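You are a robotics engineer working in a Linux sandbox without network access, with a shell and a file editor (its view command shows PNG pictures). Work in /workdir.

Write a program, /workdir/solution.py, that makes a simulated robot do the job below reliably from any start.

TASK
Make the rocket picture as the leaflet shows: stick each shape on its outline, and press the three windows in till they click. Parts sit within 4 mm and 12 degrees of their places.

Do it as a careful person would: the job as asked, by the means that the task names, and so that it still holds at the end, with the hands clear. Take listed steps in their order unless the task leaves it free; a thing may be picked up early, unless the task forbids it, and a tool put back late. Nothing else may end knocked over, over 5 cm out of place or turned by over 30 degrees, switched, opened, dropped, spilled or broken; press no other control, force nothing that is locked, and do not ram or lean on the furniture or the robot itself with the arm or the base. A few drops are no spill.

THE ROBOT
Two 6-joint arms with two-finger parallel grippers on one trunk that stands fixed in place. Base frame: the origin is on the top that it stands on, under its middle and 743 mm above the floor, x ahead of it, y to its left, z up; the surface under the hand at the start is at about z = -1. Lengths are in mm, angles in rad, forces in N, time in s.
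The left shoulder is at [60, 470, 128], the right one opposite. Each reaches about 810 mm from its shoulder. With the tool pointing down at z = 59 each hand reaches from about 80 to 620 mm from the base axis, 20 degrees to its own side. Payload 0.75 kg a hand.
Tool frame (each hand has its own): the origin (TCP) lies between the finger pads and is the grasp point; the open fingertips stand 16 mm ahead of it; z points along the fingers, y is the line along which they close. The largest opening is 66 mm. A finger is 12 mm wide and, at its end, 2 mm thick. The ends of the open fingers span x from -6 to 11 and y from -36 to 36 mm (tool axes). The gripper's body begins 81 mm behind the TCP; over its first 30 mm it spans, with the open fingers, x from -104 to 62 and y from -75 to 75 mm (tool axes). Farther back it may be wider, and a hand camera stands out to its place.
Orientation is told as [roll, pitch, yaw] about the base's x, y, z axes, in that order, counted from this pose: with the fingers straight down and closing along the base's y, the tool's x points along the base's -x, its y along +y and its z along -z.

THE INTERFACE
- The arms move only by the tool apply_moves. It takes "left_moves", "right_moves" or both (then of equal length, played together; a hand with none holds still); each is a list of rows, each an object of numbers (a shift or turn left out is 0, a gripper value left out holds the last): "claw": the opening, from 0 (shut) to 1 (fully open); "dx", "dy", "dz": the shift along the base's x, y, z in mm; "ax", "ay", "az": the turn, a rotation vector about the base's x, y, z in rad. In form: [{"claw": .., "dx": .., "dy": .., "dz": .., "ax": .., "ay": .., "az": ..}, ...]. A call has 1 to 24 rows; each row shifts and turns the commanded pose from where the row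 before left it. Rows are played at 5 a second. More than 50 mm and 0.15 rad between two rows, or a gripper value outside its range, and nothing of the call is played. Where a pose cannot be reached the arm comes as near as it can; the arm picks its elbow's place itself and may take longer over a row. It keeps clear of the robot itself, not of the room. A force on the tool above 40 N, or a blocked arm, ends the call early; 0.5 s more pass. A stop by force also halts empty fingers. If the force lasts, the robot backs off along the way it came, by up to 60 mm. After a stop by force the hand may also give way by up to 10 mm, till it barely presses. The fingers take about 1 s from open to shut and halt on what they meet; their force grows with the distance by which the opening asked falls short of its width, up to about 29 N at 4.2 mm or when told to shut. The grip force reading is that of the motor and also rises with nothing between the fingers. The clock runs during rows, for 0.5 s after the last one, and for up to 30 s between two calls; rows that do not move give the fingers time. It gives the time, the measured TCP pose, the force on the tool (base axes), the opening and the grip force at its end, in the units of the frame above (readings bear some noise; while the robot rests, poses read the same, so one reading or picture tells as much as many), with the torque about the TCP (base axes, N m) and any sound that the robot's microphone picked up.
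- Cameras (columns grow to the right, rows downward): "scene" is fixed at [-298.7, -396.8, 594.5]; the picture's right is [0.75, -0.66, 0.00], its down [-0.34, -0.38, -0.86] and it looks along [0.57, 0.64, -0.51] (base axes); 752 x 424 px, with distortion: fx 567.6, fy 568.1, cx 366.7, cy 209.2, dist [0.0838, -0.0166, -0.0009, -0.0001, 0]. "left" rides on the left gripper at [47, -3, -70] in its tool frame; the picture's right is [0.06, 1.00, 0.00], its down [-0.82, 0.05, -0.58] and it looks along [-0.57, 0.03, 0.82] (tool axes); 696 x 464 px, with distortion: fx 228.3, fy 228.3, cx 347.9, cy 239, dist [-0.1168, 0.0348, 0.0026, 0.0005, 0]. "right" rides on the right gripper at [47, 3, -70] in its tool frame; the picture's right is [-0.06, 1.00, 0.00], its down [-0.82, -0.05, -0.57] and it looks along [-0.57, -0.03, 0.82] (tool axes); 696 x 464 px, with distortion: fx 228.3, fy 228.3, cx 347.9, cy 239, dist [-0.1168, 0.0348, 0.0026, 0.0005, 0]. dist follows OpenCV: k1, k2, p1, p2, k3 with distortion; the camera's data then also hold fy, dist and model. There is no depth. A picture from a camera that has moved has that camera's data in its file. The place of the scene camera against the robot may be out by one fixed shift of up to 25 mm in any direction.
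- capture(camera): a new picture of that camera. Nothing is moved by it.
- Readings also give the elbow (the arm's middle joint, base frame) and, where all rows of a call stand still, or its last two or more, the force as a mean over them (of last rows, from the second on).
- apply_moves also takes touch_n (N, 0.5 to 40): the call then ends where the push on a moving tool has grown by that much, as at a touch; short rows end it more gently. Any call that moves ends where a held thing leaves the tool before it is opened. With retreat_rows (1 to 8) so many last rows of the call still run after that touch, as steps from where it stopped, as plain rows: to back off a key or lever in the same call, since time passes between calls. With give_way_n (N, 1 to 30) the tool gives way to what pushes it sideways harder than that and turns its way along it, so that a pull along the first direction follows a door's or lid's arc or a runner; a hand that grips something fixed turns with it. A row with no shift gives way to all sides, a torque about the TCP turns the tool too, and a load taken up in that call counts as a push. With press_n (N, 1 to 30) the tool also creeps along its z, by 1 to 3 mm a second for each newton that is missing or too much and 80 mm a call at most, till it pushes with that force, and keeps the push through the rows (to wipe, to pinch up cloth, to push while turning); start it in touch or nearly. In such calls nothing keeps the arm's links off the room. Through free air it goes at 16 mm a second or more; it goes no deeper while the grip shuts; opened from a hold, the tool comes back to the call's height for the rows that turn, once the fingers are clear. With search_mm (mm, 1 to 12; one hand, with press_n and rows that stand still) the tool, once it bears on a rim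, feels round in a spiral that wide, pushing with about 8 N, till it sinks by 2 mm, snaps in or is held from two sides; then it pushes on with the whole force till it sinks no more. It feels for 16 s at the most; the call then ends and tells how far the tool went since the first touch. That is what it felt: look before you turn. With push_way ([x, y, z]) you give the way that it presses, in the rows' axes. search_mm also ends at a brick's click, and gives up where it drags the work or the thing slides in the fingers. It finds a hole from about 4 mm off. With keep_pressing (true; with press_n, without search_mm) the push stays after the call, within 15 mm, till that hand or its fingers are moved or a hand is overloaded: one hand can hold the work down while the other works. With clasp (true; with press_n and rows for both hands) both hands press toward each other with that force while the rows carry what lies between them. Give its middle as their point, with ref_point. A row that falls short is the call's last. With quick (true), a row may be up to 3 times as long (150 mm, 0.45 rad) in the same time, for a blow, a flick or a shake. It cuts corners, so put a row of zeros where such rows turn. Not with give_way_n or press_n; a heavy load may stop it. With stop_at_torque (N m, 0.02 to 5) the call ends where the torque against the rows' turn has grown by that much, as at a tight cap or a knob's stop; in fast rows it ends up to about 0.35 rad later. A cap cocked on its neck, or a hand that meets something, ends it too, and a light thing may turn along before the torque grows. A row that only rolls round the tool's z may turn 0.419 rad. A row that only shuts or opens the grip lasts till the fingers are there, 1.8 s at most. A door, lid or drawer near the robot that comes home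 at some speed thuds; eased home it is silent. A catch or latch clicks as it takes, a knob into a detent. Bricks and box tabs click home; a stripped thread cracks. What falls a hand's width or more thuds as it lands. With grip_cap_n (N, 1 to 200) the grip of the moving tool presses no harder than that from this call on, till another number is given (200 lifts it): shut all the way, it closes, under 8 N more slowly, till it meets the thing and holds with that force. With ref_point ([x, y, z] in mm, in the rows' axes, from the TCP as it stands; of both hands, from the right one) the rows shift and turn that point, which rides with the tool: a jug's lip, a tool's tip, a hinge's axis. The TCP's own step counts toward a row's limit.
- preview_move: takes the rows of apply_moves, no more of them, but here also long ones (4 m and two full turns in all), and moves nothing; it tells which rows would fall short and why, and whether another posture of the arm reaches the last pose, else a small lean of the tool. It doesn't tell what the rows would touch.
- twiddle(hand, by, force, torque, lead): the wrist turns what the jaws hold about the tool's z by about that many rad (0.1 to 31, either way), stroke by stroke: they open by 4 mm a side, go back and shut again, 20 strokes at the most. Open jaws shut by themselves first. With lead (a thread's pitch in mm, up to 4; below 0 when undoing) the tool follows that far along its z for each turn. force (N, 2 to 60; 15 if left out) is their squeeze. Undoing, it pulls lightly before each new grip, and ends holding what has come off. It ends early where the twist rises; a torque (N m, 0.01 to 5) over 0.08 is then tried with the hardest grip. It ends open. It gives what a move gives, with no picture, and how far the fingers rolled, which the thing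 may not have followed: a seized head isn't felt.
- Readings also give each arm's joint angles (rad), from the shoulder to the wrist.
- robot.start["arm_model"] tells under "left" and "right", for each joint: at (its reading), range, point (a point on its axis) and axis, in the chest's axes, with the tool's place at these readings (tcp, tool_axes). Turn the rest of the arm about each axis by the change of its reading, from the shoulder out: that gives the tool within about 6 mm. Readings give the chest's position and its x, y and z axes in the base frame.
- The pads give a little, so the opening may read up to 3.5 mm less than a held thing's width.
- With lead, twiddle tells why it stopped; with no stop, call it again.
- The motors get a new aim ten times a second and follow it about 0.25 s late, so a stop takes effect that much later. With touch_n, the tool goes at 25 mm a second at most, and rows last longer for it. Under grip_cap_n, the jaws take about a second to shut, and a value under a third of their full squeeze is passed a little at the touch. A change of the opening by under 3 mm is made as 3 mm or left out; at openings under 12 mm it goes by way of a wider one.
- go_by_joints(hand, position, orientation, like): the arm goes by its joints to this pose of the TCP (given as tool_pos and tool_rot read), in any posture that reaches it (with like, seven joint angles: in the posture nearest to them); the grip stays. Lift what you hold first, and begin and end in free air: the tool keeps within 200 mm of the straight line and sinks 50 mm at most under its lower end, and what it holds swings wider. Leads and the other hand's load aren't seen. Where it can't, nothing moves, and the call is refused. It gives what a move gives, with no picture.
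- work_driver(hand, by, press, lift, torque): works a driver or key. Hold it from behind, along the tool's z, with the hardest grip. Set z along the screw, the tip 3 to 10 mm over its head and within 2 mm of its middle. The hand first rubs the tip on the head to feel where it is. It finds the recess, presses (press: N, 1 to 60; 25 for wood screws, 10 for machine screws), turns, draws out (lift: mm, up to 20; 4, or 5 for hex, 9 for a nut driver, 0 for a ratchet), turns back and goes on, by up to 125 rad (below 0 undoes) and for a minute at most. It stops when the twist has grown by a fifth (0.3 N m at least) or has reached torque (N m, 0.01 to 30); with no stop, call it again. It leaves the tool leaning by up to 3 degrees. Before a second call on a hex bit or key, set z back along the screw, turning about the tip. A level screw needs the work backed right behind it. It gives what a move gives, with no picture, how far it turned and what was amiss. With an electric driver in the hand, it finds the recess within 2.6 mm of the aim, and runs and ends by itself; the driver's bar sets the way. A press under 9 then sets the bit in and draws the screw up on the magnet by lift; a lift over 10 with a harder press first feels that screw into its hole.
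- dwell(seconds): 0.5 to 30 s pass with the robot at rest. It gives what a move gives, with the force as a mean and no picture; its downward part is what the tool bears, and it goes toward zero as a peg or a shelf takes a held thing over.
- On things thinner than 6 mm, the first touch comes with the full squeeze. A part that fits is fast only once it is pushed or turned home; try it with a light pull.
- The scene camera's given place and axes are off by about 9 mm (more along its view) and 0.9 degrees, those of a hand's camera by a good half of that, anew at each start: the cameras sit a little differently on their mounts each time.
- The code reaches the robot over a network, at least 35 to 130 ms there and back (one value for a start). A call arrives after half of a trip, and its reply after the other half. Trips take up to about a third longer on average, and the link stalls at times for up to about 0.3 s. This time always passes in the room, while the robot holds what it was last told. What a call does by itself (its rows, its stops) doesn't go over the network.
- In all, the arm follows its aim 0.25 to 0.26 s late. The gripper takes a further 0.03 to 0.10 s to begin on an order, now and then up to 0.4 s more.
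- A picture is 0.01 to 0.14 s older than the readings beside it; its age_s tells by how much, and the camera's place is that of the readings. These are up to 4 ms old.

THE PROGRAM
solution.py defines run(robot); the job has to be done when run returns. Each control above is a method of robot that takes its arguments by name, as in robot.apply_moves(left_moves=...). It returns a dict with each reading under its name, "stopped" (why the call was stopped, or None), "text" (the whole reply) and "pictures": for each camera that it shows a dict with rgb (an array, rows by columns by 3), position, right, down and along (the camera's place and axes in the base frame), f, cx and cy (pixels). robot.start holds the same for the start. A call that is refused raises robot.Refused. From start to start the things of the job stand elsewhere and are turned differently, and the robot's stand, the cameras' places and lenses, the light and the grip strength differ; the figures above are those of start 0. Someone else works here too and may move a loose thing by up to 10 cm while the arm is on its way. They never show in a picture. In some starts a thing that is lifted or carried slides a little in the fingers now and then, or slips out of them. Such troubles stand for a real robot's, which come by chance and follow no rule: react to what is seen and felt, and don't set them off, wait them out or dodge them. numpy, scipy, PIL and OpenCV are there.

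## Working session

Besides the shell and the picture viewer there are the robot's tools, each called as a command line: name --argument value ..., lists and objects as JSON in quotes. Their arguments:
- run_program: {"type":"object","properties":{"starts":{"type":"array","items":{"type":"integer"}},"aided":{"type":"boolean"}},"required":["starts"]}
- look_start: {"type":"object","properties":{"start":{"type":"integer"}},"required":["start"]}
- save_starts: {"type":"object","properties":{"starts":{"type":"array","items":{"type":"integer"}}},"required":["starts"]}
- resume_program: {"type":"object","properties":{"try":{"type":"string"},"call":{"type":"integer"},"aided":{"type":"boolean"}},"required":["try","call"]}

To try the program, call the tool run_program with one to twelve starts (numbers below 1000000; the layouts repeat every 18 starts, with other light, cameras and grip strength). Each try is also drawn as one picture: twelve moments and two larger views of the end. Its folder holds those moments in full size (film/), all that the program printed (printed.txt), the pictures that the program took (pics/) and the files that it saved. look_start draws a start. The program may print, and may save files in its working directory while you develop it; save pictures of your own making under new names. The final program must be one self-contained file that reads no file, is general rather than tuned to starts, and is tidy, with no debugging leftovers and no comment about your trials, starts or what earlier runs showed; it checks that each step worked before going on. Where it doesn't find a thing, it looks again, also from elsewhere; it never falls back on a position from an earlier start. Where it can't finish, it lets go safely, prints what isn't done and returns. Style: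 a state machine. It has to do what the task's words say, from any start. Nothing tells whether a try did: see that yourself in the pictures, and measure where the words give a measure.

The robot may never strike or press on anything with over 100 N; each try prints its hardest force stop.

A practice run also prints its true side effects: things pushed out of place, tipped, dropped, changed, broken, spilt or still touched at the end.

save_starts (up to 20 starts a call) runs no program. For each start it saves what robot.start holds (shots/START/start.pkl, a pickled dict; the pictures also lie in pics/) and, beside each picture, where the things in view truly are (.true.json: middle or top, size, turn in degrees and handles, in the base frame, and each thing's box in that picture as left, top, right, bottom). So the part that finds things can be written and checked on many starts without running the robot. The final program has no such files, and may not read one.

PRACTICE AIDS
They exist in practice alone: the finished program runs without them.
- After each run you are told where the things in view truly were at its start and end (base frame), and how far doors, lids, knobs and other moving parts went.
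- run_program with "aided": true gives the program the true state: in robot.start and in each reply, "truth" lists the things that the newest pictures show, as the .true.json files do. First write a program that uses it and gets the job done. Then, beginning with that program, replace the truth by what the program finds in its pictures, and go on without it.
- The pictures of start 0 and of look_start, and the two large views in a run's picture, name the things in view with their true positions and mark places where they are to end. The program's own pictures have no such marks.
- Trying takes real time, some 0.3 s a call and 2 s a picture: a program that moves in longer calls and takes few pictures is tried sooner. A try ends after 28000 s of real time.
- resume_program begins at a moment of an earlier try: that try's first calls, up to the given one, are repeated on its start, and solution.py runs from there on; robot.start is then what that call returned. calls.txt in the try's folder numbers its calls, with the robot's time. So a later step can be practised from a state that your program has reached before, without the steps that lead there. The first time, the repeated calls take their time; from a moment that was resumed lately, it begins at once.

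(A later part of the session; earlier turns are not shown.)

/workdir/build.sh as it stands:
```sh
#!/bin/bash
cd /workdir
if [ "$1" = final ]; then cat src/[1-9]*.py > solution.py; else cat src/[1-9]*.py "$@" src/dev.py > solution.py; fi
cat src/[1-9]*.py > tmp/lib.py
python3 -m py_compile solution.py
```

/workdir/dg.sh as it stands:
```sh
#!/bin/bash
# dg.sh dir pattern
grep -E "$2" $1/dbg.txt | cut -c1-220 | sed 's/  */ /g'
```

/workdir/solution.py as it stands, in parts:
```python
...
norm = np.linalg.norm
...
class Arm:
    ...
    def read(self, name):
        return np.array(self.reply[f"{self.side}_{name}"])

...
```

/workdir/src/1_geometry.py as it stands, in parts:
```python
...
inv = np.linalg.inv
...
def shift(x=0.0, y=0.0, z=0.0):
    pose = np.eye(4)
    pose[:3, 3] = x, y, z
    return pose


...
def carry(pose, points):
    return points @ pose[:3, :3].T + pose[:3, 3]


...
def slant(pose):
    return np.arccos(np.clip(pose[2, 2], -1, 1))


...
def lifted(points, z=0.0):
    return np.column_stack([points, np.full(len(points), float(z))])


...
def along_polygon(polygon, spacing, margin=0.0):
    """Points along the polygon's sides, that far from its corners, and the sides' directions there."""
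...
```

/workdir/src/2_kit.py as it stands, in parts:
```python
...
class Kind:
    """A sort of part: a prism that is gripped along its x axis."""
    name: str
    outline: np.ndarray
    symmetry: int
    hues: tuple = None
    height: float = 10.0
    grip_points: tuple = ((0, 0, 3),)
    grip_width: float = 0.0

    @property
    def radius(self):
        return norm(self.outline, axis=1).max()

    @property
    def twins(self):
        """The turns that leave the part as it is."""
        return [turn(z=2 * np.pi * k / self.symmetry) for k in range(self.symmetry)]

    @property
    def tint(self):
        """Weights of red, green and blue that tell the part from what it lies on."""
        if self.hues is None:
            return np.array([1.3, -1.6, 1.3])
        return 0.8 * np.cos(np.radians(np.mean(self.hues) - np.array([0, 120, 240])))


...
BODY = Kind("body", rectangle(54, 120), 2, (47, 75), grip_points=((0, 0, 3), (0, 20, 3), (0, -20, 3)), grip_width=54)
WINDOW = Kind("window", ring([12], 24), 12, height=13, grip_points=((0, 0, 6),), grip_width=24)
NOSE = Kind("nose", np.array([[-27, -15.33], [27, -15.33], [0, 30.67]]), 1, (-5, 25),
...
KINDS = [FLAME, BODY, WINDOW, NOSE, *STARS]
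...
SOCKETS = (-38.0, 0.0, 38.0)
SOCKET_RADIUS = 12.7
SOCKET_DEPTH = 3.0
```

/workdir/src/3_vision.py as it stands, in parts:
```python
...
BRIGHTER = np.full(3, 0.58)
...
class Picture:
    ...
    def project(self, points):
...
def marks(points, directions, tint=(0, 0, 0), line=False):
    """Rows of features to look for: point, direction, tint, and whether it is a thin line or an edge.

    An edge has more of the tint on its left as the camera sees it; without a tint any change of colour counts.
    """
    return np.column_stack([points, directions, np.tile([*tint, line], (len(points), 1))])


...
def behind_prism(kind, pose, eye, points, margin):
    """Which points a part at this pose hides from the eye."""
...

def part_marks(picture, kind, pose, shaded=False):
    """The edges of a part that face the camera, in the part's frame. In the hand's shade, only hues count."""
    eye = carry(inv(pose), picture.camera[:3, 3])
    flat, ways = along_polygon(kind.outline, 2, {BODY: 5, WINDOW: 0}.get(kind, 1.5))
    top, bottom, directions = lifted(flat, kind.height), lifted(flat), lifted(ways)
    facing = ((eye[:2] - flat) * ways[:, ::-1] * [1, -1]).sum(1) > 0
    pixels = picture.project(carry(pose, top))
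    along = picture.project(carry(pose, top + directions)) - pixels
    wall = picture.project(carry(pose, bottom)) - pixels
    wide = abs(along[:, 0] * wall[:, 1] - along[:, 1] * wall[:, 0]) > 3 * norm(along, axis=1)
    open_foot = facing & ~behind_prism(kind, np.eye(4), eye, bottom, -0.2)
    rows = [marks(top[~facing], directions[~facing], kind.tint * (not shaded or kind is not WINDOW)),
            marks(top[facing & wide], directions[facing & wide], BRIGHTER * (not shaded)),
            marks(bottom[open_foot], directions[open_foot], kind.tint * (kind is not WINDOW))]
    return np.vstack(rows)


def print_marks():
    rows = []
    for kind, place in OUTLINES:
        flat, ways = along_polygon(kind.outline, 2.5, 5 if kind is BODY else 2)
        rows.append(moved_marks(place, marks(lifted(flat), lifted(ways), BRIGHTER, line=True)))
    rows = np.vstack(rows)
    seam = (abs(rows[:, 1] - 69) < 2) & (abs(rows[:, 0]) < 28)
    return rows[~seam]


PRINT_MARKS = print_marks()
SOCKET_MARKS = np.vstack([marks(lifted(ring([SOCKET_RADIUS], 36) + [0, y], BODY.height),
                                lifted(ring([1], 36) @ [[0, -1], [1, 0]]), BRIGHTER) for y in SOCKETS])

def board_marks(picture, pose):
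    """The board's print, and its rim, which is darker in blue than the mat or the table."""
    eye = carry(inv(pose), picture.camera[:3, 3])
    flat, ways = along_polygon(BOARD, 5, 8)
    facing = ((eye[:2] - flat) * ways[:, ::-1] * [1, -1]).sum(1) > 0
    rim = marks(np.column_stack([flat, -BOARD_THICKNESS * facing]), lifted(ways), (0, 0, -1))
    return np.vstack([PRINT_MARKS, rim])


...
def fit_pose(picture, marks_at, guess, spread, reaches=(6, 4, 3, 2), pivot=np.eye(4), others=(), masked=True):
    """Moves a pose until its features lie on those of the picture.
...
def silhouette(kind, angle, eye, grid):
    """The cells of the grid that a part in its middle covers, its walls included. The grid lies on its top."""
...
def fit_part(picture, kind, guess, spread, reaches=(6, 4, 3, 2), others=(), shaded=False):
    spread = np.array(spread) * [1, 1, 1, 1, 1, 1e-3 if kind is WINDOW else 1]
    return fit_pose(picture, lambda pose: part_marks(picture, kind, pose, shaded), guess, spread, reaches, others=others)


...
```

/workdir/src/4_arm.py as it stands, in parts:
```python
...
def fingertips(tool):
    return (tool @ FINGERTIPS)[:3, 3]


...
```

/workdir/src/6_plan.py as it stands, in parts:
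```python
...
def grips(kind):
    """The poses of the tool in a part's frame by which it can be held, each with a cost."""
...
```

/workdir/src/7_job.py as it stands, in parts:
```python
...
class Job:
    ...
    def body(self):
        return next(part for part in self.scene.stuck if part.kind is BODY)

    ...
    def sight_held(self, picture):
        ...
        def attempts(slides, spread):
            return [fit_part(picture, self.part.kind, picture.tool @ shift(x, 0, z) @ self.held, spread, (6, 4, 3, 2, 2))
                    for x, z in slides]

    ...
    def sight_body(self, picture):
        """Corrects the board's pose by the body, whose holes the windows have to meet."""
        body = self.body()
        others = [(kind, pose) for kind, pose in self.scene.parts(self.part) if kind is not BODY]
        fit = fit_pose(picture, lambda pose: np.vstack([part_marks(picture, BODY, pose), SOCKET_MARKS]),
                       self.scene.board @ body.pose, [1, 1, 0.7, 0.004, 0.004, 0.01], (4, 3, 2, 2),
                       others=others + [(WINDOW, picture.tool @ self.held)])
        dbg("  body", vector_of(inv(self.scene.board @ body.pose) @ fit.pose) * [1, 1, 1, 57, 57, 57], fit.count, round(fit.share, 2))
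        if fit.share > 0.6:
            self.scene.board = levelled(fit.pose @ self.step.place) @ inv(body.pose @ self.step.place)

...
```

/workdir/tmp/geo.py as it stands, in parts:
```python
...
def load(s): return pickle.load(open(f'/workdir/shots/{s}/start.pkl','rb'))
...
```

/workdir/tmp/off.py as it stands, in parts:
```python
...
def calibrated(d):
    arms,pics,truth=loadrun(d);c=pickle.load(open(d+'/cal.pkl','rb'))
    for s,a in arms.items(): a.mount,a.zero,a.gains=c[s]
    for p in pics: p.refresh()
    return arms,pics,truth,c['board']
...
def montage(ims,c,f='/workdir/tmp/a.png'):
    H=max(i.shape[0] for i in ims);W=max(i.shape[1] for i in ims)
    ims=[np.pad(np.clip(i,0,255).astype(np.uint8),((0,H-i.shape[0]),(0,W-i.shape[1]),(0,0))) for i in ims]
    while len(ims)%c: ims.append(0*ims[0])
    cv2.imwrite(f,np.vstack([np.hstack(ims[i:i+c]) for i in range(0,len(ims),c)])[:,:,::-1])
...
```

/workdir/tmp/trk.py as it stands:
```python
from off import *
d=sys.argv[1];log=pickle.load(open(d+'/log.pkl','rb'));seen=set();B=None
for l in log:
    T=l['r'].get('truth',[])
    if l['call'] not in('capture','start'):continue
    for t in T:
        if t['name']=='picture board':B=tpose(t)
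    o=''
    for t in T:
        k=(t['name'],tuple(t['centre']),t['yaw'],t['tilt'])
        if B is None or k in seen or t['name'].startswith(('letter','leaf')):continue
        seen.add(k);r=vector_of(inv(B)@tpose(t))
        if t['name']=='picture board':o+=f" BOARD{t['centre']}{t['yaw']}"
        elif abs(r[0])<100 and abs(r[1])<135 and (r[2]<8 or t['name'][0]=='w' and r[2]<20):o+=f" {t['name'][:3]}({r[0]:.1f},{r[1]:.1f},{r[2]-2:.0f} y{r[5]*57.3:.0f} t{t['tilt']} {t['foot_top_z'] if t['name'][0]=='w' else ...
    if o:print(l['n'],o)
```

```bash
cd /workdir && cat > tmp/q8.py <<'E'
from off import *
d='/workdir/runs/009_start18'
log=pickle.load(open(d+'/log.pkl','rb'))
arms,pics,truth,board=calibrated(d);P={p.data['n']:p for p in pics};N=sorted(P);ims=[]
def pm(picture,kind,pose,bt,bf):
    eye = carry(inv(pose), picture.camera[:3, 3])
    flat, ways = along_polygon(kind.outline, 2, {BODY: 5, WINDOW: 0}.get(kind, 1.5))
    inw=ways[:,::-1]*[-1,1]
    top, bottom, directions = lifted(flat+bt*inw, kind.height-bt), lifted(flat+bf*inw,bf), lifted(ways)
    facing = ((eye[:2] - flat) * ways[:, ::-1] * [1, -1]).sum(1) > 0
    open_foot = facing & ~behind_prism(kind, np.eye(4), eye, lifted(flat), -0.2)
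    t=kind.tint*(kind is not WINDOW)
    return np.vstack([marks(top[~facing], directions[~facing], t),marks(bottom[open_foot], directions[open_foot], t)])
for n in N:
    p=P[n]
    T=[t for t in log[n]['r']['truth'] if t['centre'][2]>28 and t['size'][2]<14]
    if p.opening>60 or not T: continue
    t=T[0];k=[k for k in KINDS if k.name.split()[0] in t['name']][0]
    best=None
    G=[g for g,_ in grips(k) if slant(p.tool@inv(g))<.08]
    best=max((fit_pose(p,lambda q:pm(p,k,q,0.1,0.1),p.tool@inv(g)@shift(z=1.5*(k is WINDOW)),[2,2,.5,.015,.015,.1],(8,6,4,3,2,2)) for g in G),key=lambda f:f.share)
    o=[]
    for b in (-.15,0,.15,.3,.45):
        f=fit_pose(p,lambda q:pm(p,k,q,b,b),best.pose,[2,2,.3,.015,.015,.1],(4,3,2,2));o.append(f'{f.share:.2f}/{f.misfit:.2f}')
    print(n,k.name,t['tilt'],f.count,*o)
E
cd tmp && timeout 200 python3 q8.py
```

```text
46 flame 3 38 0.76/0.17 0.87/0.14 1.00/0.14 0.90/0.13 0.86/0.21
48 flame 3 31 0.86/0.22 0.84/0.21 0.85/0.11 0.86/0.10 0.70/0.23
80 flame 1 33 0.94/0.15 0.88/0.12 0.88/0.09 0.89/0.15 0.66/0.26
82 flame 0 27 0.94/0.13 0.82/0.18 0.83/0.15 0.68/0.21 0.63/0.24
118 flame 0 28 0.72/0.21 1.00/0.12 0.96/0.12 0.83/0.21 0.60/0.20
121 flame 0 29 0.72/0.23 1.00/0.19 0.91/0.11 0.83/0.18 0.62/0.26
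154 flame 0 37 0.77/0.19 0.92/0.11 1.00/0.11 0.88/0.18 0.84/0.19
156 flame 1 31 0.97/0.09 0.97/0.13 0.72/0.17 0.72/0.09 0.74/0.09
192 body 0 154 1.00/0.03 1.00/0.01 1.00/0.02 1.00/0.05 1.00/0.13
194 body 1 154 1.00/0.04 1.00/0.03 1.00/0.04 1.00/0.07 1.00/0.16
229 window 0 43 0.50/0.18 0.53/0.20 0.68/0.22 0.85/0.19 0.91/0.19
231 window 0 44 0.61/0.18 0.52/0.18 0.49/0.26 0.85/0.21 0.94/0.14
267 window 0 42 0.48/0.26 0.56/0.26 0.67/0.27 0.82/0.23 0.88/0.22
269 window 0 43 0.55/0.12 0.46/0.11 0.46/0.27 0.67/0.27 0.90/0.15
292 window 0 41 0.50/0.17 0.52/0.21 0.60/0.21 0.72/0.18 0.87/0.18
294 window 1 40 0.50/0.18 0.60/0.15 0.58/0.14 0.55/0.23 0.85/0.23
337 window 0 23 0.56/0.09 0.53/0.12 0.56/0.13 0.53/0.16 0.49/0.32
339 window 4 20 0.62/0.23 0.55/0.22 0.56/0.17 0.50/0.23 0.43/0.34
382 nose 1 50 0.67/0.13 0.93/0.10 0.91/0.12 0.77/0.11 0.67/0.07
384 nose 4 50 0.71/0.14 0.95/0.10 0.88/0.12 0.77/0.11 0.67/0.05Traceback (most recent call last):
  File "/workdir/tmp/q8.py", line 18, in <module>
    t=T[0];k=[k for k in KINDS if k.name.split()[0] in t['name']][0]
             ~~~~~~~~~~~~~~~~~~~~~~~~~~~~~~~~~~~~~~~~~~~~~~~~~~~~^^^
IndexError: list index out of range
```

```bash
cd /workdir && cat > tmp/q9.py <<'E'
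from off import *
d='/workdir/runs/009_start18'
arms,pics,truth,board=calibrated(d);P={p.data['n']:p for p in pics};N=sorted(P);ims=[]
for n in (229,292,337,335,347,227):
    p=P[n]
    c=p.project(fingertips(p.tool)[None])[0].astype(int)
    im=np.asarray(p.data['rgb'],np.float32)[c[1]-45:c[1]+45,c[0]-45:c[0]+45]
    ims.append(cv2.resize(255*(im/200)**.7,None,fx=6,fy=6,interpolation=cv2.INTER_CUBIC))
montage(ims,3)
E
cd tmp && timeout 200 python3 q9.py
```

```text
(no output)
```

View /workdir/tmp/a.png

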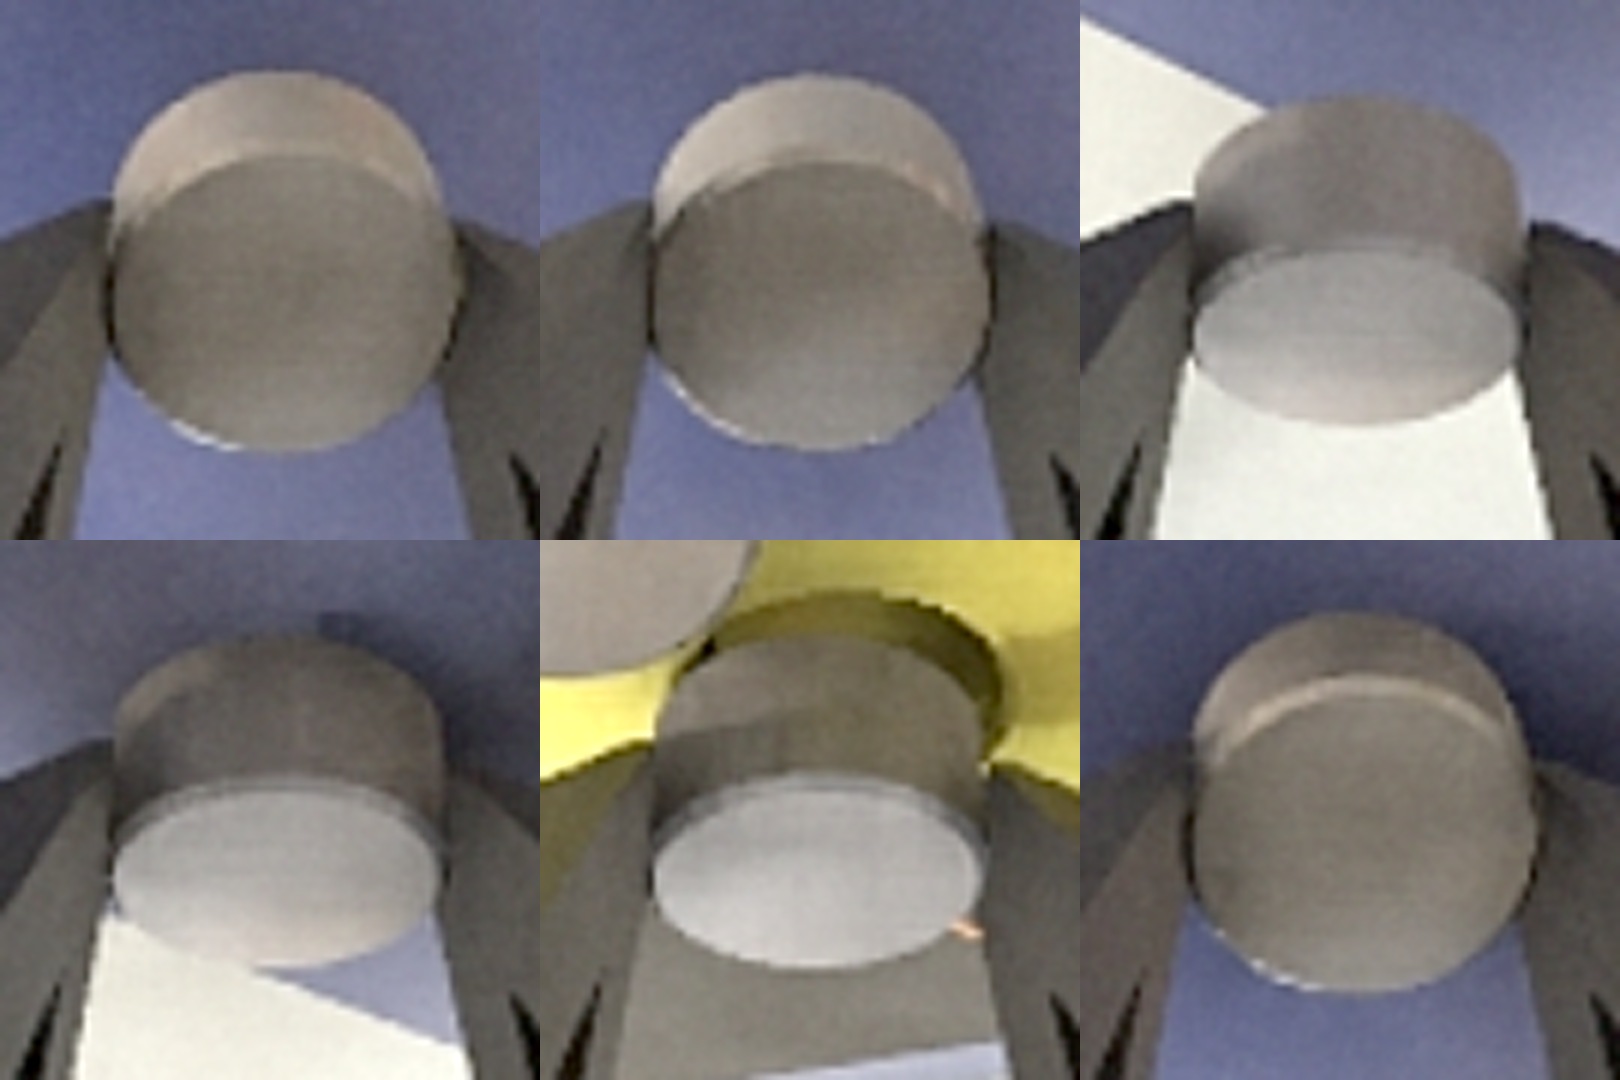

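```bash
cd /workdir && python3 - <<'E'
import re
p='src/3_vision.py';s=open(p).read()
a=s.index('def part_marks');b=s.index('def print_marks')
s=s[:a]+'''def part_marks(picture, kind, pose, shaded=False):
    """The edges of a part that face the camera, in the part's frame. In the hand's shade, only its silhouette."""
    eye = carry(inv(pose), picture.camera[:3, 3])
    flat, ways = along_polygon(kind.outline, 2, {BODY: 5, WINDOW: 0}.get(kind, 1.5))
    facing = ((eye[:2] - flat) * ways[:, ::-1] * [1, -1]).sum(1) > 0
    open_foot = facing & ~behind_prism(kind, np.eye(4), eye, lifted(flat), -0.2)
    flat = flat + kind.bevel * ways[:, ::-1] * [-1, 1]
    top, bottom, directions = lifted(flat, kind.height - kind.bevel), lifted(flat, kind.bevel), lifted(ways)
    pixels = picture.project(carry(pose, top))
    along = picture.project(carry(pose, top + directions)) - pixels
    wall = picture.project(carry(pose, bottom)) - pixels
    wide = abs(along[:, 0] * wall[:, 1] - along[:, 1] * wall[:, 0]) > 3 * norm(along, axis=1)
    brink, hue = facing & wide & (not shaded), kind.tint * (kind.hues is not None)
    return np.vstack([marks(top[~facing], directions[~facing], hue if shaded else kind.tint),
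                      marks(top[brink], directions[brink], BRIGHTER),
                      marks(bottom[open_foot], directions[open_foot], hue)])


'''+s[b:]
a=s.index('SOCKET_MARKS =');b=s.index('def board_marks')
s=s[:a]+'\n\n'+s[b:]
open(p,'w').write(s)
p='src/2_kit.py';s=open(p).read()
s=s.replace('''    grip_width: float = 0.0
''','''    grip_width: float = 0.0
    bevel: float = 0.05
''').replace('grip_width=24)','grip_width=24, bevel=0.55)').replace('SOCKET_RADIUS = 12.7\n','')
open(p,'w').write(s)
p='src/7_job.py';s=open(p).read()
s=s.replace('''spread, (6, 4, 3, 2, 2))
                    for x, z in slides]''','''spread, (6, 4, 3, 2, 2),
                             shaded=True) for x, z in slides]''')
s=s.replace('''        fit = fit_pose(picture, lambda pose: np.vstack([part_marks(picture, BODY, pose), SOCKET_MARKS]),
                       self.scene.board @ body.pose, [1, 1, 0.7, 0.004, 0.004, 0.01], (4, 3, 2, 2),
                       others=others + [(WINDOW, picture.tool @ self.held)])
''','''        fit = fit_part(picture, BODY, self.scene.board @ body.pose, [1, 1, 0.7, 0.004, 0.004, 0.01], (4, 3, 2, 2),
                       others + [(WINDOW, picture.tool @ self.held)], shaded=True)
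''')
open(p,'w').write(s)
E
./build.sh && grep -c . solution.py
```

```text
1259
```

run_program --starts '[18,19]' --aided true

```text
start 18: the program ran to its end; ended at 593 s after 268 calls; force stops 0; side effects: none; picture: runs/015_start18/film.png
truly, at the start (base frame, mm): picture board middle [360.0, 184.0, -2.0], turned -94.0 degrees; rocket body middle [367.0, 362.0, 1.0], turned -60.0 degrees; nose cone middle [455.0, -9.0, 1.0], turned -115.0 degrees; flame shape middle [189.0, 193.0, -1.0], turned 14.0 degrees; flame shape middle [266.0, 408.0, 1.0], turned -37.0 degrees; flame shape middle [193.0, -18.0, 1.0], turned 127.0 degrees; flame shape middle [90.0, 27.0, -1.0], turned -136.0 degrees; star shape middle [335.0, -48.0, 1.0], turned 81.0 degrees; star shape middle [458.0, 561.0, -1.0], turned -80.0 degrees; star shape middle [82.0, 127.0, -1.0], turned 25.0 degrees; star shape middle [486.0, 411.0, 1.0], turned 127.0 degrees; window disc middle [394.0, -105.0, 2.0], turned 16.0 degrees; window disc middle [339.0, -164.0, 1.0], turned 89.0 degrees; window disc middle [315.0, 45.0, 2.0], turned 25.0 degrees; letter tile middle [322.0, -217.0, 21.0], turned -94.0 degrees; letter tile middle [237.0, -211.0, 21.0], turned -94.0 degrees
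truly, at the end (base frame, mm): picture board middle [362.0, 182.0, -2.0], turned -94.0 degrees; rocket body middle [369.0, 181.0, 5.0], turned -94.0 degrees; nose cone middle [455.0, -9.0, 1.0], turned -115.0 degrees; flame shape middle [282.0, 227.0, 5.0], turned -120.0 degrees; flame shape middle [276.0, 175.0, 5.0], turned -85.0 degrees; flame shape middle [280.0, 201.0, 5.0], turned -102.0 degrees; flame shape middle [278.0, 147.0, 5.0], turned -66.0 degrees; star shape middle [335.0, -48.0, 1.0], turned 81.0 degrees; star shape middle [458.0, 561.0, -1.0], turned -80.0 degrees; star shape middle [82.0, 127.0, -1.0], turned 25.0 degrees; star shape middle [486.0, 411.0, 1.0], turned 127.0 degrees; window disc middle [394.0, -105.0, 2.0], turned 16.0 degrees; window disc middle [216.0, -33.0, 2.0], turned 57.0 degrees; window disc middle [331.0, 184.0, 14.0], turned 43.0 degrees; letter tile middle [313.0, -341.0, 21.0], turned -94.0 degrees; letter stand middle [303.0, -554.0, 33.0], turned -94.0 degrees
Stopped in INSERT: the hand is held up
Stopped in INSERT: the hand is held up
Stopped in PICK: stopped in row 4 (left hand): the held thing left the tool; the commanded pose is now the measured one
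Stopped in INSERT: the hand is held up
Stopped in INSERT: the hand is held up
Not done: ['window', 'window', 'window', 'nose', 'pink star', 'green star', 'blue star', 'gold star']

start 19: the program ran to its end; ended at 698 s after 336 calls; force stops 0; side effects: none; picture: runs/015_start19/film.png
truly, at the start (base frame, mm): picture board middle [356.0, 1.0, -4.0], turned -96.0 degrees; rocket body middle [248.0, 293.0, -1.0], turned -125.0 degrees; nose cone middle [428.0, -254.0, -1.0], turned 138.0 degrees; flame shape middle [473.0, 174.0, -1.0], turned -13.0 degrees; flame shape middle [62.0, 94.0, -2.0], turned 102.0 degrees; flame shape middle [299.0, -323.0, -1.0], turned 14.0 degrees; flame shape middle [324.0, -162.0, -1.0], turned 160.0 degrees; star shape middle [289.0, -240.0, -1.0], turned -92.0 degrees; star shape middle [146.0, 37.0, -2.0], turned -26.0 degrees; star shape middle [379.0, -166.0, -1.0], turned -139.0 degrees; star shape middle [350.0, 145.0, -1.0], turned 84.0 degrees; window disc middle [234.0, -158.0, 1.0], turned -167.0 degrees; window disc middle [155.0, -30.0, -1.0], turned -83.0 degrees; window disc middle [435.0, -168.0, 1.0], turned -27.0 degrees; leaflet middle [624.0, -44.0, 125.0], turned -94.0 degrees; letter tile middle [301.0, -398.0, 20.0], turned -96.0 degrees
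truly, at the end (base frame, mm): picture board middle [354.0, 4.0, -4.0], turned -96.0 degrees; rocket body middle [362.0, 3.0, 3.0], turned -96.0 degrees; nose cone middle [428.0, -254.0, -1.0], turned 138.0 degrees; flame shape middle [268.0, -1.0, 3.0], turned -88.0 degrees; flame shape middle [270.0, -27.0, 3.0], turned -69.0 degrees; flame shape middle [278.0, 53.0, 3.0], turned -124.0 degrees; flame shape middle [271.0, 29.0, 3.0], turned -105.0 degrees; star shape middle [289.0, -240.0, -1.0], turned -92.0 degrees; star shape middle [146.0, 37.0, -2.0], turned -26.0 degrees; star shape middle [379.0, -166.0, -1.0], turned -139.0 degrees; star shape middle [350.0, 145.0, -1.0], turned 84.0 degrees; window disc middle [325.0, 9.0, 13.0], turned -38.0 degrees; window disc middle [155.0, -30.0, -1.0], turned -83.0 degrees; window disc middle [435.0, -168.0, 1.0], turned -27.0 degrees; letter tile middle [294.0, -460.0, 20.0], turned -96.0 degrees; letter tile middle [301.0, -398.0, 20.0], turned -96.0 degrees
Not done: ['window', 'window', 'window', 'nose', 'pink star', 'green star', 'blue star', 'gold star']
```

```bash
cd /workdir; ./dg.sh runs/015_start18 '.' | grep -vE 'seen|travel' | awk '/INSPECT window/{f=1} f' | head -90; cd tmp; python3 trk.py ../runs/015_start18 | cut -c1-200
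```

```text
[129] INSPECT window
[131] PICK window
[132] descend [ 0.3 0.35 -0.62]
[133] grip 22.8 19.3 0.0
[134] CARRY window
[136] held [ 0.39 -0.55 -0.28 0.06 -0.01 -0. ] 39 0.87 22.8
[136] board [ 0.05 0.19 0.24 0.18 0.15 -0.01] 156 1.0
[136] body [-0.1 0.05 0.07 -0.01 -0. -0.09] 86 0.91
[136] INSERT window
[137] descend [ 0.62 0.06 -0.6 ]
[137] line [ 1.22 -0.56]
[138] line [ 1.39 -0.03]
[139] line [-0.48 0.35]
[140] line [-0.71 0.03]
[141] line [-1.05 -0.19]
[142] line [-0.5 -0.41]
[143] line [0.73 0.49]
[145] 
[146] lower 6.3 2 [-3.42 2.4 10.12] [-0.8 -0.18 -3.56]
[147] lower 0 4 [-1.53 1.56 8.67] [ 0.08 -0.13 0. ]
[147] landed [-0.69 -0.12 2.73]
[148] 
[149] lower 0 0 [ 0.08 -0.07 3.09] [ 0.04 -0.04 0.1 ]
[151] CHECK window
[153] board [ 0.24 0.28 -0.14 0.14 0.09 0.08] 210 1.0
[153] placed [ 0.11 -1.44 3. ] 0.0 27 0.44
[153] CHOOSE window
[153] plans [(np.float64(9.5), False), (np.float64(-1.0), True), (np.float64(13.5), True)]
[153] INSPECT window
[155] LOOK_ROUND window
[157] CHOOSE window
[157] plans [(np.float64(8.4), False), (inf, True), (np.float64(12.7), True)]
[157] INSPECT window
[162] PICK window
[163] descend [-1.72 -0.87 -0.72]
[164] descend [0.96 2.49 0.55]
[165] descend [ 0.33 -0.95 -1.13]
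[166] grip 22.6 19.2 0.0
[167] CARRY window
[169] held [-0.08 0.08 -0.01 0. -0.04 -0. ] 38 0.79 22.6
[169] LAY_DOWN window
[170] descend [-0.64 -0.46 -0.81]
[171] lower 4.8 2 [-0.98 -1.93 3.24] [-0.75 -1.25 -4.51]
[172] lower 0 4 [0.37 1.31 8.15] [0. 0. 0.]
[173] lower 0 0 [0.93 2.49 0.22] [-0.11 -0.23 0. ]
[175] CHOOSE window
[175] plans [(np.float64(0.0), True), (inf, True), (np.float64(13.6), True)]
[175] INSPECT window
[179] PICK window
[180] descend [-0.39 -1.1 -0.18]
[181] grip 22.8 18.8 0.0
[182] CARRY window
[184] held [ 0.23 -1.32 -0.15 0.04 0.02 -0. ] 41 0.87 22.8
[184] board [ 0.02 0.12 -0.06 0.17 0.14 0. ] 153 0.99
[184] body [-0.09 0.64 0.08 -0.04 0. -0.1 ] 94 0.98
[184] INSERT window
[185] descend [-1.87 1.36 -7.89]
[186] descend [-0.56 -0.13 -6.01]
[187] descend [-1.1 0.04 -4. ]
[187] !! stopped the hand is held up
[187] RECOVER window
[189] PUT_BACK window
[190] LAY_DOWN window
[191] descend [-0.28 0.62 -0.92]
[192] lower 4.9 2 [ 0.16 -0.74 1.46] [ 0.18 0.71 -4.57]
[193] lower 0 4 [-0.77 2.37 0.81] [-0.8 1.77 -3.93]
[194] lower 0 4 [-0.55 1.95 1.86] [-0.33 1.32 -2.76]
[195] lower 0 4 [-2.02 5.67 5.43] [ 0.09 -0.07 0.01]
[196] lower 0 0 [ 0.23 -1.32 -0.57] [ 0.14 -0.96 0.08]
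[198] CHOOSE window
[198] plans [(np.float64(-1.0), True), (inf, True), (np.float64(13.5), True)]
[198] INSPECT window
[200] PICK window
[201] descend [-0.89 0.7 -0.75]
[202] grip 22.8 19.1 0.0
[203] CARRY window
[205] held [ 0.2 -0.89 -0.17 0.06 -0.01 -0. ] 37 0.79 22.8
[205] board [0.79 0.11 0.06 0.14 0.13 0.15] 154 1.0
[205] body [-0.03 0.17 0.05 -0.04 -0. -0.11] 88 0.91
[205] INSERT window
[206] descend [-3.83 2.85 -7.6 ]
[207] descend [-2.49 1.15 -6.38]
[208] descend [-0.76 0.21 -4.69]
[208] !! stopped the hand is held up
[208] RECOVER window
[210] PUT_BACK window
[211] LAY_DOWN window
[212] descend [ 0.53 0.54 -0.64]
[213] lower 4.6 2 [-0.51 0.39 0.76] [-0.27 0.95 -8.15]
[214] lower 0 4 [-0.25 0.1 4.79] [ 0.13 0.69 -1.08]
0  BOARD[360.0, 184.0, -2.0]-94.0
49  fla(-13.3,-82.1,5 y-9 t0 )
67  fla(12.9,-84.3,5 y9 t0 )
87  fla(-39.4,-81.9,5 y-27 t0 )
109  BOARD[361.0, 184.0, -2.0]-94.0 fla(-38.3,-82.9,5 y-27 t0 ) fla(14.0,-85.2,5 y9 t0 ) fla(-12.2,-83.1,5 y-8 t0 ) fla(40.8,-81.4,5 y28 t0 )
128  BOARD[361.0, 183.0, -2.0]-94.0 roc(-0.5,7.0,5 y-0 t0 ) fla(40.8,-81.4,5 y28 t0 )
145  win(1.0,-29.0,17 y145 t0 [10.0, 23.0])
148  roc(0.5,7.1,5 y-0 t0 ) win(1.0,-29.0,15 y145 t14 [5.0, 24.0])
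200  BOARD[362.0, 183.0, -2.0]-94.0 roc(0.5,7.1,5 y-0 t0 ) fla(-38.3,-82.9,5 y-27 t0 ) fla(14.0,-85.2,5 y9 t0 ) fla(-12.2,-83.1,5 y-8 t0 ) fla(41.8,-81.3,5 y28 t0 ) win(1.2,-31.0,14 y140 t0 [7.0, 20.0
221  BOARD[362.0, 182.0, -2.0]-94.0 roc(0.5,7.1,5 y-0 t0 ) win(0.2,-31.1,14 y138 t0 [7.0, 20.0])
249  fla(-38.3,-82.9,5 y-26 t0 ) fla(14.0,-85.2,5 y9 t0 ) fla(-12.2,-83.1,5 y-8 t0 ) fla(40.7,-80.4,5 y28 t0 ) win(0.1,-30.1,14 y135 t0 [7.0, 20.0])
```

```bash
cd /workdir && ./dg.sh runs/015_start19 '.' | grep -vE 'seen|travel' | awk '/INSPECT window/{f=1} f' | head -70; ./dg.sh runs/015_start19 'placed';  cd tmp; python3 trk.py ../runs/015_start19 | cut -c1-200
```

```text
[162] INSPECT window
[166] PICK window
[167] descend [-1.57 -0.59 -0.69]
[168] descend [-0.31 -1.47 -0.1 ]
[169] grip 22.8 21.1 0.0
[170] CARRY window
[172] loose fit 0.6 0.8913043478260869
[172] held [ 0.02 0.56 -1.52 -0.49 1.81 0. ] 41 0.89 22.8
[172] board [-0.48 0.46 -1.12 0.09 -0.13 -0.03] 170 0.97
[172] body [ 0.1 -0.33 -0.13 0. -0.01 -0.12] 86 1.0
[172] INSERT window
[173] descend [-1.28 0.03 -0.67]
[173] line [-0.98 0.58]
[174] line [-0.99 -0.52]
[175] line [0.11 0.85]
[176] line [ 0.07 -0.48]
[177] line [ 0.59 -0.62]
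[178] line [ 0.97 -0.85]
[179] line [0.66 1.29]
[181] 
[182] lower 5.2 2 [-1.79 -2.87 6.72] [-0.66 -0.55 -1.3 ]
[183] lower 0 4 [-1.71 -2.75 5.54] [0.11 0.11 0. ]
[183] landed [ 0.71 -0.99 3.87]
[184] 
[185] lower 0 0 [-2.22 -4.46 -0.91] [-0.12 0.48 1. ]
[187] CHECK window
[189] board [-0.2 0.58 0.07 0.06 -0.13 0.13] 226 0.98
[189] placed [ 1.91 -1.6 4.75] 0.0 52 0.84
[189] CHOOSE window
[189] plans [(np.float64(1.3), True), (np.float64(-1.0), True), (np.float64(1.3), True)]
[189] INSPECT window
[191] PICK window
[192] descend [ 0.43 1.29 -0.19]
[193] grip 0.0 17.8 0.0
[195] CHOOSE window
[195] plans [(np.float64(1.1), True), (np.float64(-1.0), True), (np.float64(1.1), True)]
[195] INSPECT window
[197] PICK window
[198] descend [-0.91 0.25 2.83]
[199] descend [-0.51 -0.23 -3.19]
[200] descend [-0.76 0.08 0.03]
[201] grip 22.4 20.1 0.0
[202] CARRY window
[204] loose fit 0.54 0.9545454545454546
[204] held [-0.32 1.53 -1.81 0.06 3.05 0. ] 42 0.95 22.4
[204] board [-1.04 -0.44 -0.1 0.11 -0.15 -0.05] 172 0.98
[204] body [ 0.12 -0.41 -0.01 0.01 -0.01 -0.1 ] 86 1.0
[204] INSERT window
[205] descend [-1.31 -0.04 -0.54]
[205] line [-1.03 0.49]
[206] line [0.03 0.26]
[207] 
[208] lower 5.5 2 [-3.42 -6.64 6.78] [-0.06 -0.95 -2.33]
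[209] lower 0 4 [ 1.48 1.52 10.92] [ 0.22 0.26 -0.69]
[209] landed [ 0.37 -0.51 2.46]
[210] 
[211] lower 0 0 [0.99 1.42 1.51] [-0.1 0.2 0. ]
[213] CHECK window
[215] board [-1.53 0.32 -0.02 0.1 -0.12 -0.02] 225 0.98
[215] placed [2.09 0.51 2.46] 0.0 25 0.4
[215] CHOOSE window
[215] plans [(np.float64(1.5), True), (np.float64(-1.0), True), (np.float64(1.5), True)]
[215] INSPECT window
[217] LOOK_ROUND window
[221] SEARCH window
[256] CHOOSE window
[256] plans [(np.float64(0.0), True), (np.float64(0.0), True), (np.float64(0.1), True)]
[256] INSPECT window
[259] PICK window
[260] descend [-1.47 -1.44 -0.79]
[50] placed [-1.95 -0.26 2.67] 0.1 49 0.88
[67] placed [-1.61 -0.47 1.81] 0.6 47 0.84
[92] placed [ 0.64 -1.25 1.69] 0.3 51 0.91
[119] placed [-0.7 0.15 0.36] 1.6 43 0.77
[142] placed [0.53 1.26 1.71] 0.6 46 0.9
[161] placed [ 0.33 -0.27 1.36] 0.2 154 1.0
[189] placed [ 1.91 -1.6 4.75] 0.0 52 0.84
[215] placed [2.09 0.51 2.46] 0.0 25 0.4
[283] placed [ 1.64 -1.6 3.5 ] 0.0 50 0.83
[309] placed [ 2.19 -1.63 4.41] 0.0 53 0.85
[330] placed [ 0.61 -0.98 3.72] 0.0 28 0.45
0  BOARD[356.0, 1.0, -4.0]-96.0
50  fla(-16.2,-85.2,5 y-9 t0 )
57  BOARD[356.0, 0.0, -4.0]-96.0
67  fla(-15.1,-86.0,5 y-9 t0 )
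92  fla(14.0,-85.0,5 y9 t0 ) fla(-15.2,-85.1,5 y-9 t0 )
119  BOARD[355.0, 0.0, -4.0]-96.0 fla(14.0,-85.0,5 y9 t0 ) fla(-40.7,-81.7,5 y-28 t0 )
142  BOARD[355.0, 1.0, -4.0]-96.0 fla(14.0,-85.0,5 y9 t0 ) fla(40.7,-81.2,5 y27 t0 ) fla(-40.7,-81.7,5 y-28 t0 ) fla(-15.2,-85.1,5 y-9 t0 )
161  roc(0.3,7.1,5 y-0 t0 ) fla(39.7,-81.3,5 y27 t0 )
181  win(-1.1,-28.3,17 y-77 t2 [8.0, 22.0])
184  roc(0.2,8.1,5 y-0 t0 ) win(-0.9,-29.3,15 y-77 t9 [4.0, 22.0])
189  fla(-16.2,-85.2,5 y-9 t0 ) win(0.2,-30.1,14 y-73 t0 [6.0, 19.0])
197  BOARD[355.0, 2.0, -4.0]-96.0 roc(0.3,7.1,5 y-0 t0 ) fla(14.0,-85.0,5 y9 t0 ) fla(39.7,-81.3,5 y27 t0 ) fla(-40.7,-81.7,5 y-28 t0 ) win(0.3,-31.1,14 y-77 t0 [6.0, 19.0])
207  win(-1.8,-30.4,17 y-82 t1 [8.0, 22.0])
210  fla(13.0,-85.1,5 y8 t0 ) fla(-41.7,-81.8,5 y-28 t0 ) fla(-16.2,-85.2,5 y-9 t0 ) win(-0.9,-29.3,15 y-81 t11 [3.0, 23.0])
215  BOARD[355.0, 3.0, -4.0]-96.0 roc(0.3,7.1,5 y-0 t0 ) fla(13.0,-85.1,5 y8 t0 ) fla(39.7,-81.3,5 y27 t0 ) fla(-16.2,-85.2,5 y-9 t0 )
278  BOARD[355.0, 4.0, -4.0]-96.0 win(-0.9,-29.3,15 y69 t14 [4.0, 23.0])
283  fla(-40.7,-81.7,5 y-28 t0 ) win(0.3,-31.1,14 y75 t0 [6.0, 19.0])
291  BOARD[354.0, 4.0, -4.0]-96.0 roc(1.3,7.2,5 y-0 t0 ) fla(14.0,-85.0,5 y8 t0 ) fla(40.7,-81.2,5 y27 t0 ) fla(-39.7,-81.6,5 y-28 t0 ) fla(-15.2,-85.1,5 y-9 t0 )
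301  BOARD[355.0, 5.0, -4.0]-96.0 roc(0.3,7.1,5 y-0 t0 ) fla(14.0,-85.0,5 y8 t0 ) fla(39.7,-81.3,5 y27 t0 ) fla(-40.7,-81.7,5 y-28 t0 ) fla(-16.2,-85.2,5 y-9 t0 ) win(-0.9,-29.3,16 y69 t2 [7.0, 22.0])
304  win(-0.8,-30.3,15 y69 t9 [4.0, 22.0])
309  fla(13.0,-85.1,5 y8 t0 ) win(0.3,-31.1,14 y63 t0 [6.0, 19.0])
316  roc(0.2,8.1,5 y-0 t0 )
321  fla(39.6,-80.3,5 y27 t0 )
325  fla(-16.2,-85.2,5 y-9 t0 ) win(-1.9,-29.4,16 y58 t17 [4.0, 23.0])
330  win(-1.9,-29.4,15 y58 t15 [4.0, 23.0])
```

```bash
cd /workdir && for s in 18 19; do ./dg.sh runs/015_start$s 'cal|landed|held|board|loose|grip' | head -42; done
```

```text
[31] cal [1.43 1. 1.88 1.15 1.42 1.77 1.85 1.33 0.63 0.93 0.77]
[37] grip 12.1 18.6 0.0
[40] held [ 0.25 -0.77 -0.1 -0.06 0.09 -0.35] 37 0.95 12.1
[40] board [-1.56 -0.17 0.11 0.14 0.02 0.22] 218 0.93
[44] landed [ 0.29 -0.59 0.2 ]
[49] board [ 0.18 -0.07 -0.05 0.04 0.18 0.01] 456 0.96
[54] grip 12.1 17.7 0.0
[57] held [ 0. -0.09 0.1 0.16 -0.12 0.15] 30 0.91 12.1
[57] board [-0.38 0.11 -0.12 -0. 0.04 0.04] 185 0.89
[62] landed [-0.28 -0.11 -0.88]
[67] board [ 0.53 -0.13 0.06 -0.02 0.16 -0.06] 394 0.95
[72] grip 12.1 18.4 0.2
[76] held [-0.17 1.13 -0.04 -0.06 -0.18 -0.22] 44 0.94 12.1
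[76] board [ 0.3 -0.3 -0.22 -0.1 -0.03 0.1 ] 193 0.98
[82] landed [ 0.52 -0.28 0.66]
[87] board [ 0.17 0.2 0.1 -0.09 -0.04 0. ] 202 0.97
[93] grip 12.1 18.1 0.4
[96] held [ 0.28 -0.18 0. -0.01 0.01 -0.49] 35 0.92 12.1
[96] board [ 0.04 0.94 0.02 0.08 0.1 -0.04] 101 0.96
[104] landed [ 1.17 -1.2 1.07]
[109] board [ 0.34 0.05 0.37 0.14 -0. -0.05] 294 0.95
[114] grip 53.2 19.4 0.0
[117] held [ 0.09 0.69 -0.12 -0.1 -0.04 -0.19] 147 1.0 53.2
[117] board [-0.43 -0.15 -0.84 0.04 0.14 0.01] 147 1.0
[123] landed [-0.18 -0.36 0.44]
[128] board [ 0.04 -0. -0.16 0.03 0.13 0.03] 200 1.0
[133] grip 22.8 19.3 0.0
[136] held [ 0.39 -0.55 -0.28 0.06 -0.01 -0. ] 39 0.87 22.8
[136] board [ 0.05 0.19 0.24 0.18 0.15 -0.01] 156 1.0
[147] landed [-0.69 -0.12 2.73]
[153] board [ 0.24 0.28 -0.14 0.14 0.09 0.08] 210 1.0
[166] grip 22.6 19.2 0.0
[169] held [-0.08 0.08 -0.01 0. -0.04 -0. ] 38 0.79 22.6
[181] grip 22.8 18.8 0.0
[184] held [ 0.23 -1.32 -0.15 0.04 0.02 -0. ] 41 0.87 22.8
[184] board [ 0.02 0.12 -0.06 0.17 0.14 0. ] 153 0.99
[187] !! stopped the hand is held up
[202] grip 22.8 19.1 0.0
[205] held [ 0.2 -0.89 -0.17 0.06 -0.01 -0. ] 37 0.79 22.8
[205] board [0.79 0.11 0.06 0.14 0.13 0.15] 154 1.0
[208] !! stopped the hand is held up
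[223] grip 22.8 18.6 0.0
[31] cal [1.06 0.69 0.35 0.69 1.02 0.56 0.92 1.13 2.11 1.66 2.84 1.98 2.16]
[36] grip 12.0 21.0 0.0
[39] held [ 0.01 0.33 -0.07 0.03 -0. -0.17] 39 1.0 12.0
[39] board [-0.23 -0.21 -1.88 -0.05 -0.16 -0.07] 234 0.98
[45] landed [0.33 0.93 2.59]
[50] board [ 0.57 -0.18 0.01 0.04 -0.13 0.07] 255 0.97
[54] grip 12.0 20.7 0.0
[57] held [ 0.02 0.06 -0.09 0.08 0. -0.38] 32 0.86 12.0
[57] board [ 0.91 -0.18 0.07 -0.02 -0.2 0.11] 232 0.97
[62] landed [0.82 1.13 2.18]
[67] board [ 0.4 0.13 0.22 0.05 -0.14 0.1 ] 271 0.99
[78] grip 12.0 20.7 0.0
[81] held [ 0.21 0.91 -0.04 0. 0.01 0.36] 44 0.96 12.0
[81] board [ 0.34 0.29 1.38 -0. 0.06 0.01] 180 0.96
[87] landed [ 0.26 -0.9 1.69]
[92] board [0.06 0.18 0.19 0.02 0.03 0.02] 216 0.99
[103] grip 12.0 21.5 0.0
[107] held [-0.08 0.53 0.1 -0.01 -0.01 0.56] 36 0.92 12.0
[107] board [-0.51 -0.68 -1.71 0.11 -0.04 0.07] 168 0.96
[114] landed [0.21 0.46 0.17]
[119] board [ 0.28 -0.33 -0.08 0.13 -0.03 -0.1 ] 180 0.97
[127] grip 12.0 20.9 0.2
[131] held [ 0.12 -0.77 0.09 0.05 0.01 -0.05] 37 0.88 12.0
[131] board [ 0.11 0.67 1.7 -0.04 0.05 0.05] 131 1.0
[137] landed [ 0.4 -0.47 1.33]
[142] board [-0.76 -0.28 -0.07 -0.04 0.03 -0.01] 154 1.0
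[148] grip 53.2 20.2 0.0
[151] held [-0.08 0.4 0.16 -0.28 -0.1 0.09] 130 1.0 53.2
[151] board [ 0.17 -0.29 -0.05 -0.16 0.06 -0.04] 135 0.95
[156] landed [ 0.03 -0.45 0.83]
[161] board [-0.05 -0.19 0.12 -0.13 0.07 -0.05] 195 0.98
[169] grip 22.8 21.1 0.0
[172] loose fit 0.6 0.8913043478260869
[172] held [ 0.02 0.56 -1.52 -0.49 1.81 0. ] 41 0.89 22.8
[172] board [-0.48 0.46 -1.12 0.09 -0.13 -0.03] 170 0.97
[183] landed [ 0.71 -0.99 3.87]
[189] board [-0.2 0.58 0.07 0.06 -0.13 0.13] 226 0.98
[193] grip 0.0 17.8 0.0
[201] grip 22.4 20.1 0.0
[204] loose fit 0.54 0.9545454545454546
[204] held [-0.32 1.53 -1.81 0.06 3.05 0. ] 42 0.95 22.4
[204] board [-1.04 -0.44 -0.1 0.11 -0.15 -0.05] 172 0.98
```

```bash
cd /workdir && cat > tmp/zoom.py <<'E'
from off import *
d=sys.argv[1];h=int(sys.argv[2])
arms,pics,truth,board=calibrated(d);P={p.data['n']:p for p in pics};ims=[]
for n in map(int,sys.argv[3:]):
    p=P[n]
    c=p.project(fingertips(p.tool)[None])[0].astype(int)
    im=np.asarray(p.data['rgb'],np.float32)[max(c[1]-h,0):c[1]+h,max(c[0]-h,0):c[0]+h]
    ims.append(cv2.resize(255*(im/230)**.75,None,fx=200/h,fy=200/h,interpolation=cv2.INTER_CUBIC))
montage(ims,min(4,len(ims)))
E
cd tmp && timeout 200 python3 zoom.py ../runs/015_start18 60 136 145 148 153
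```

```text
(no output)
```

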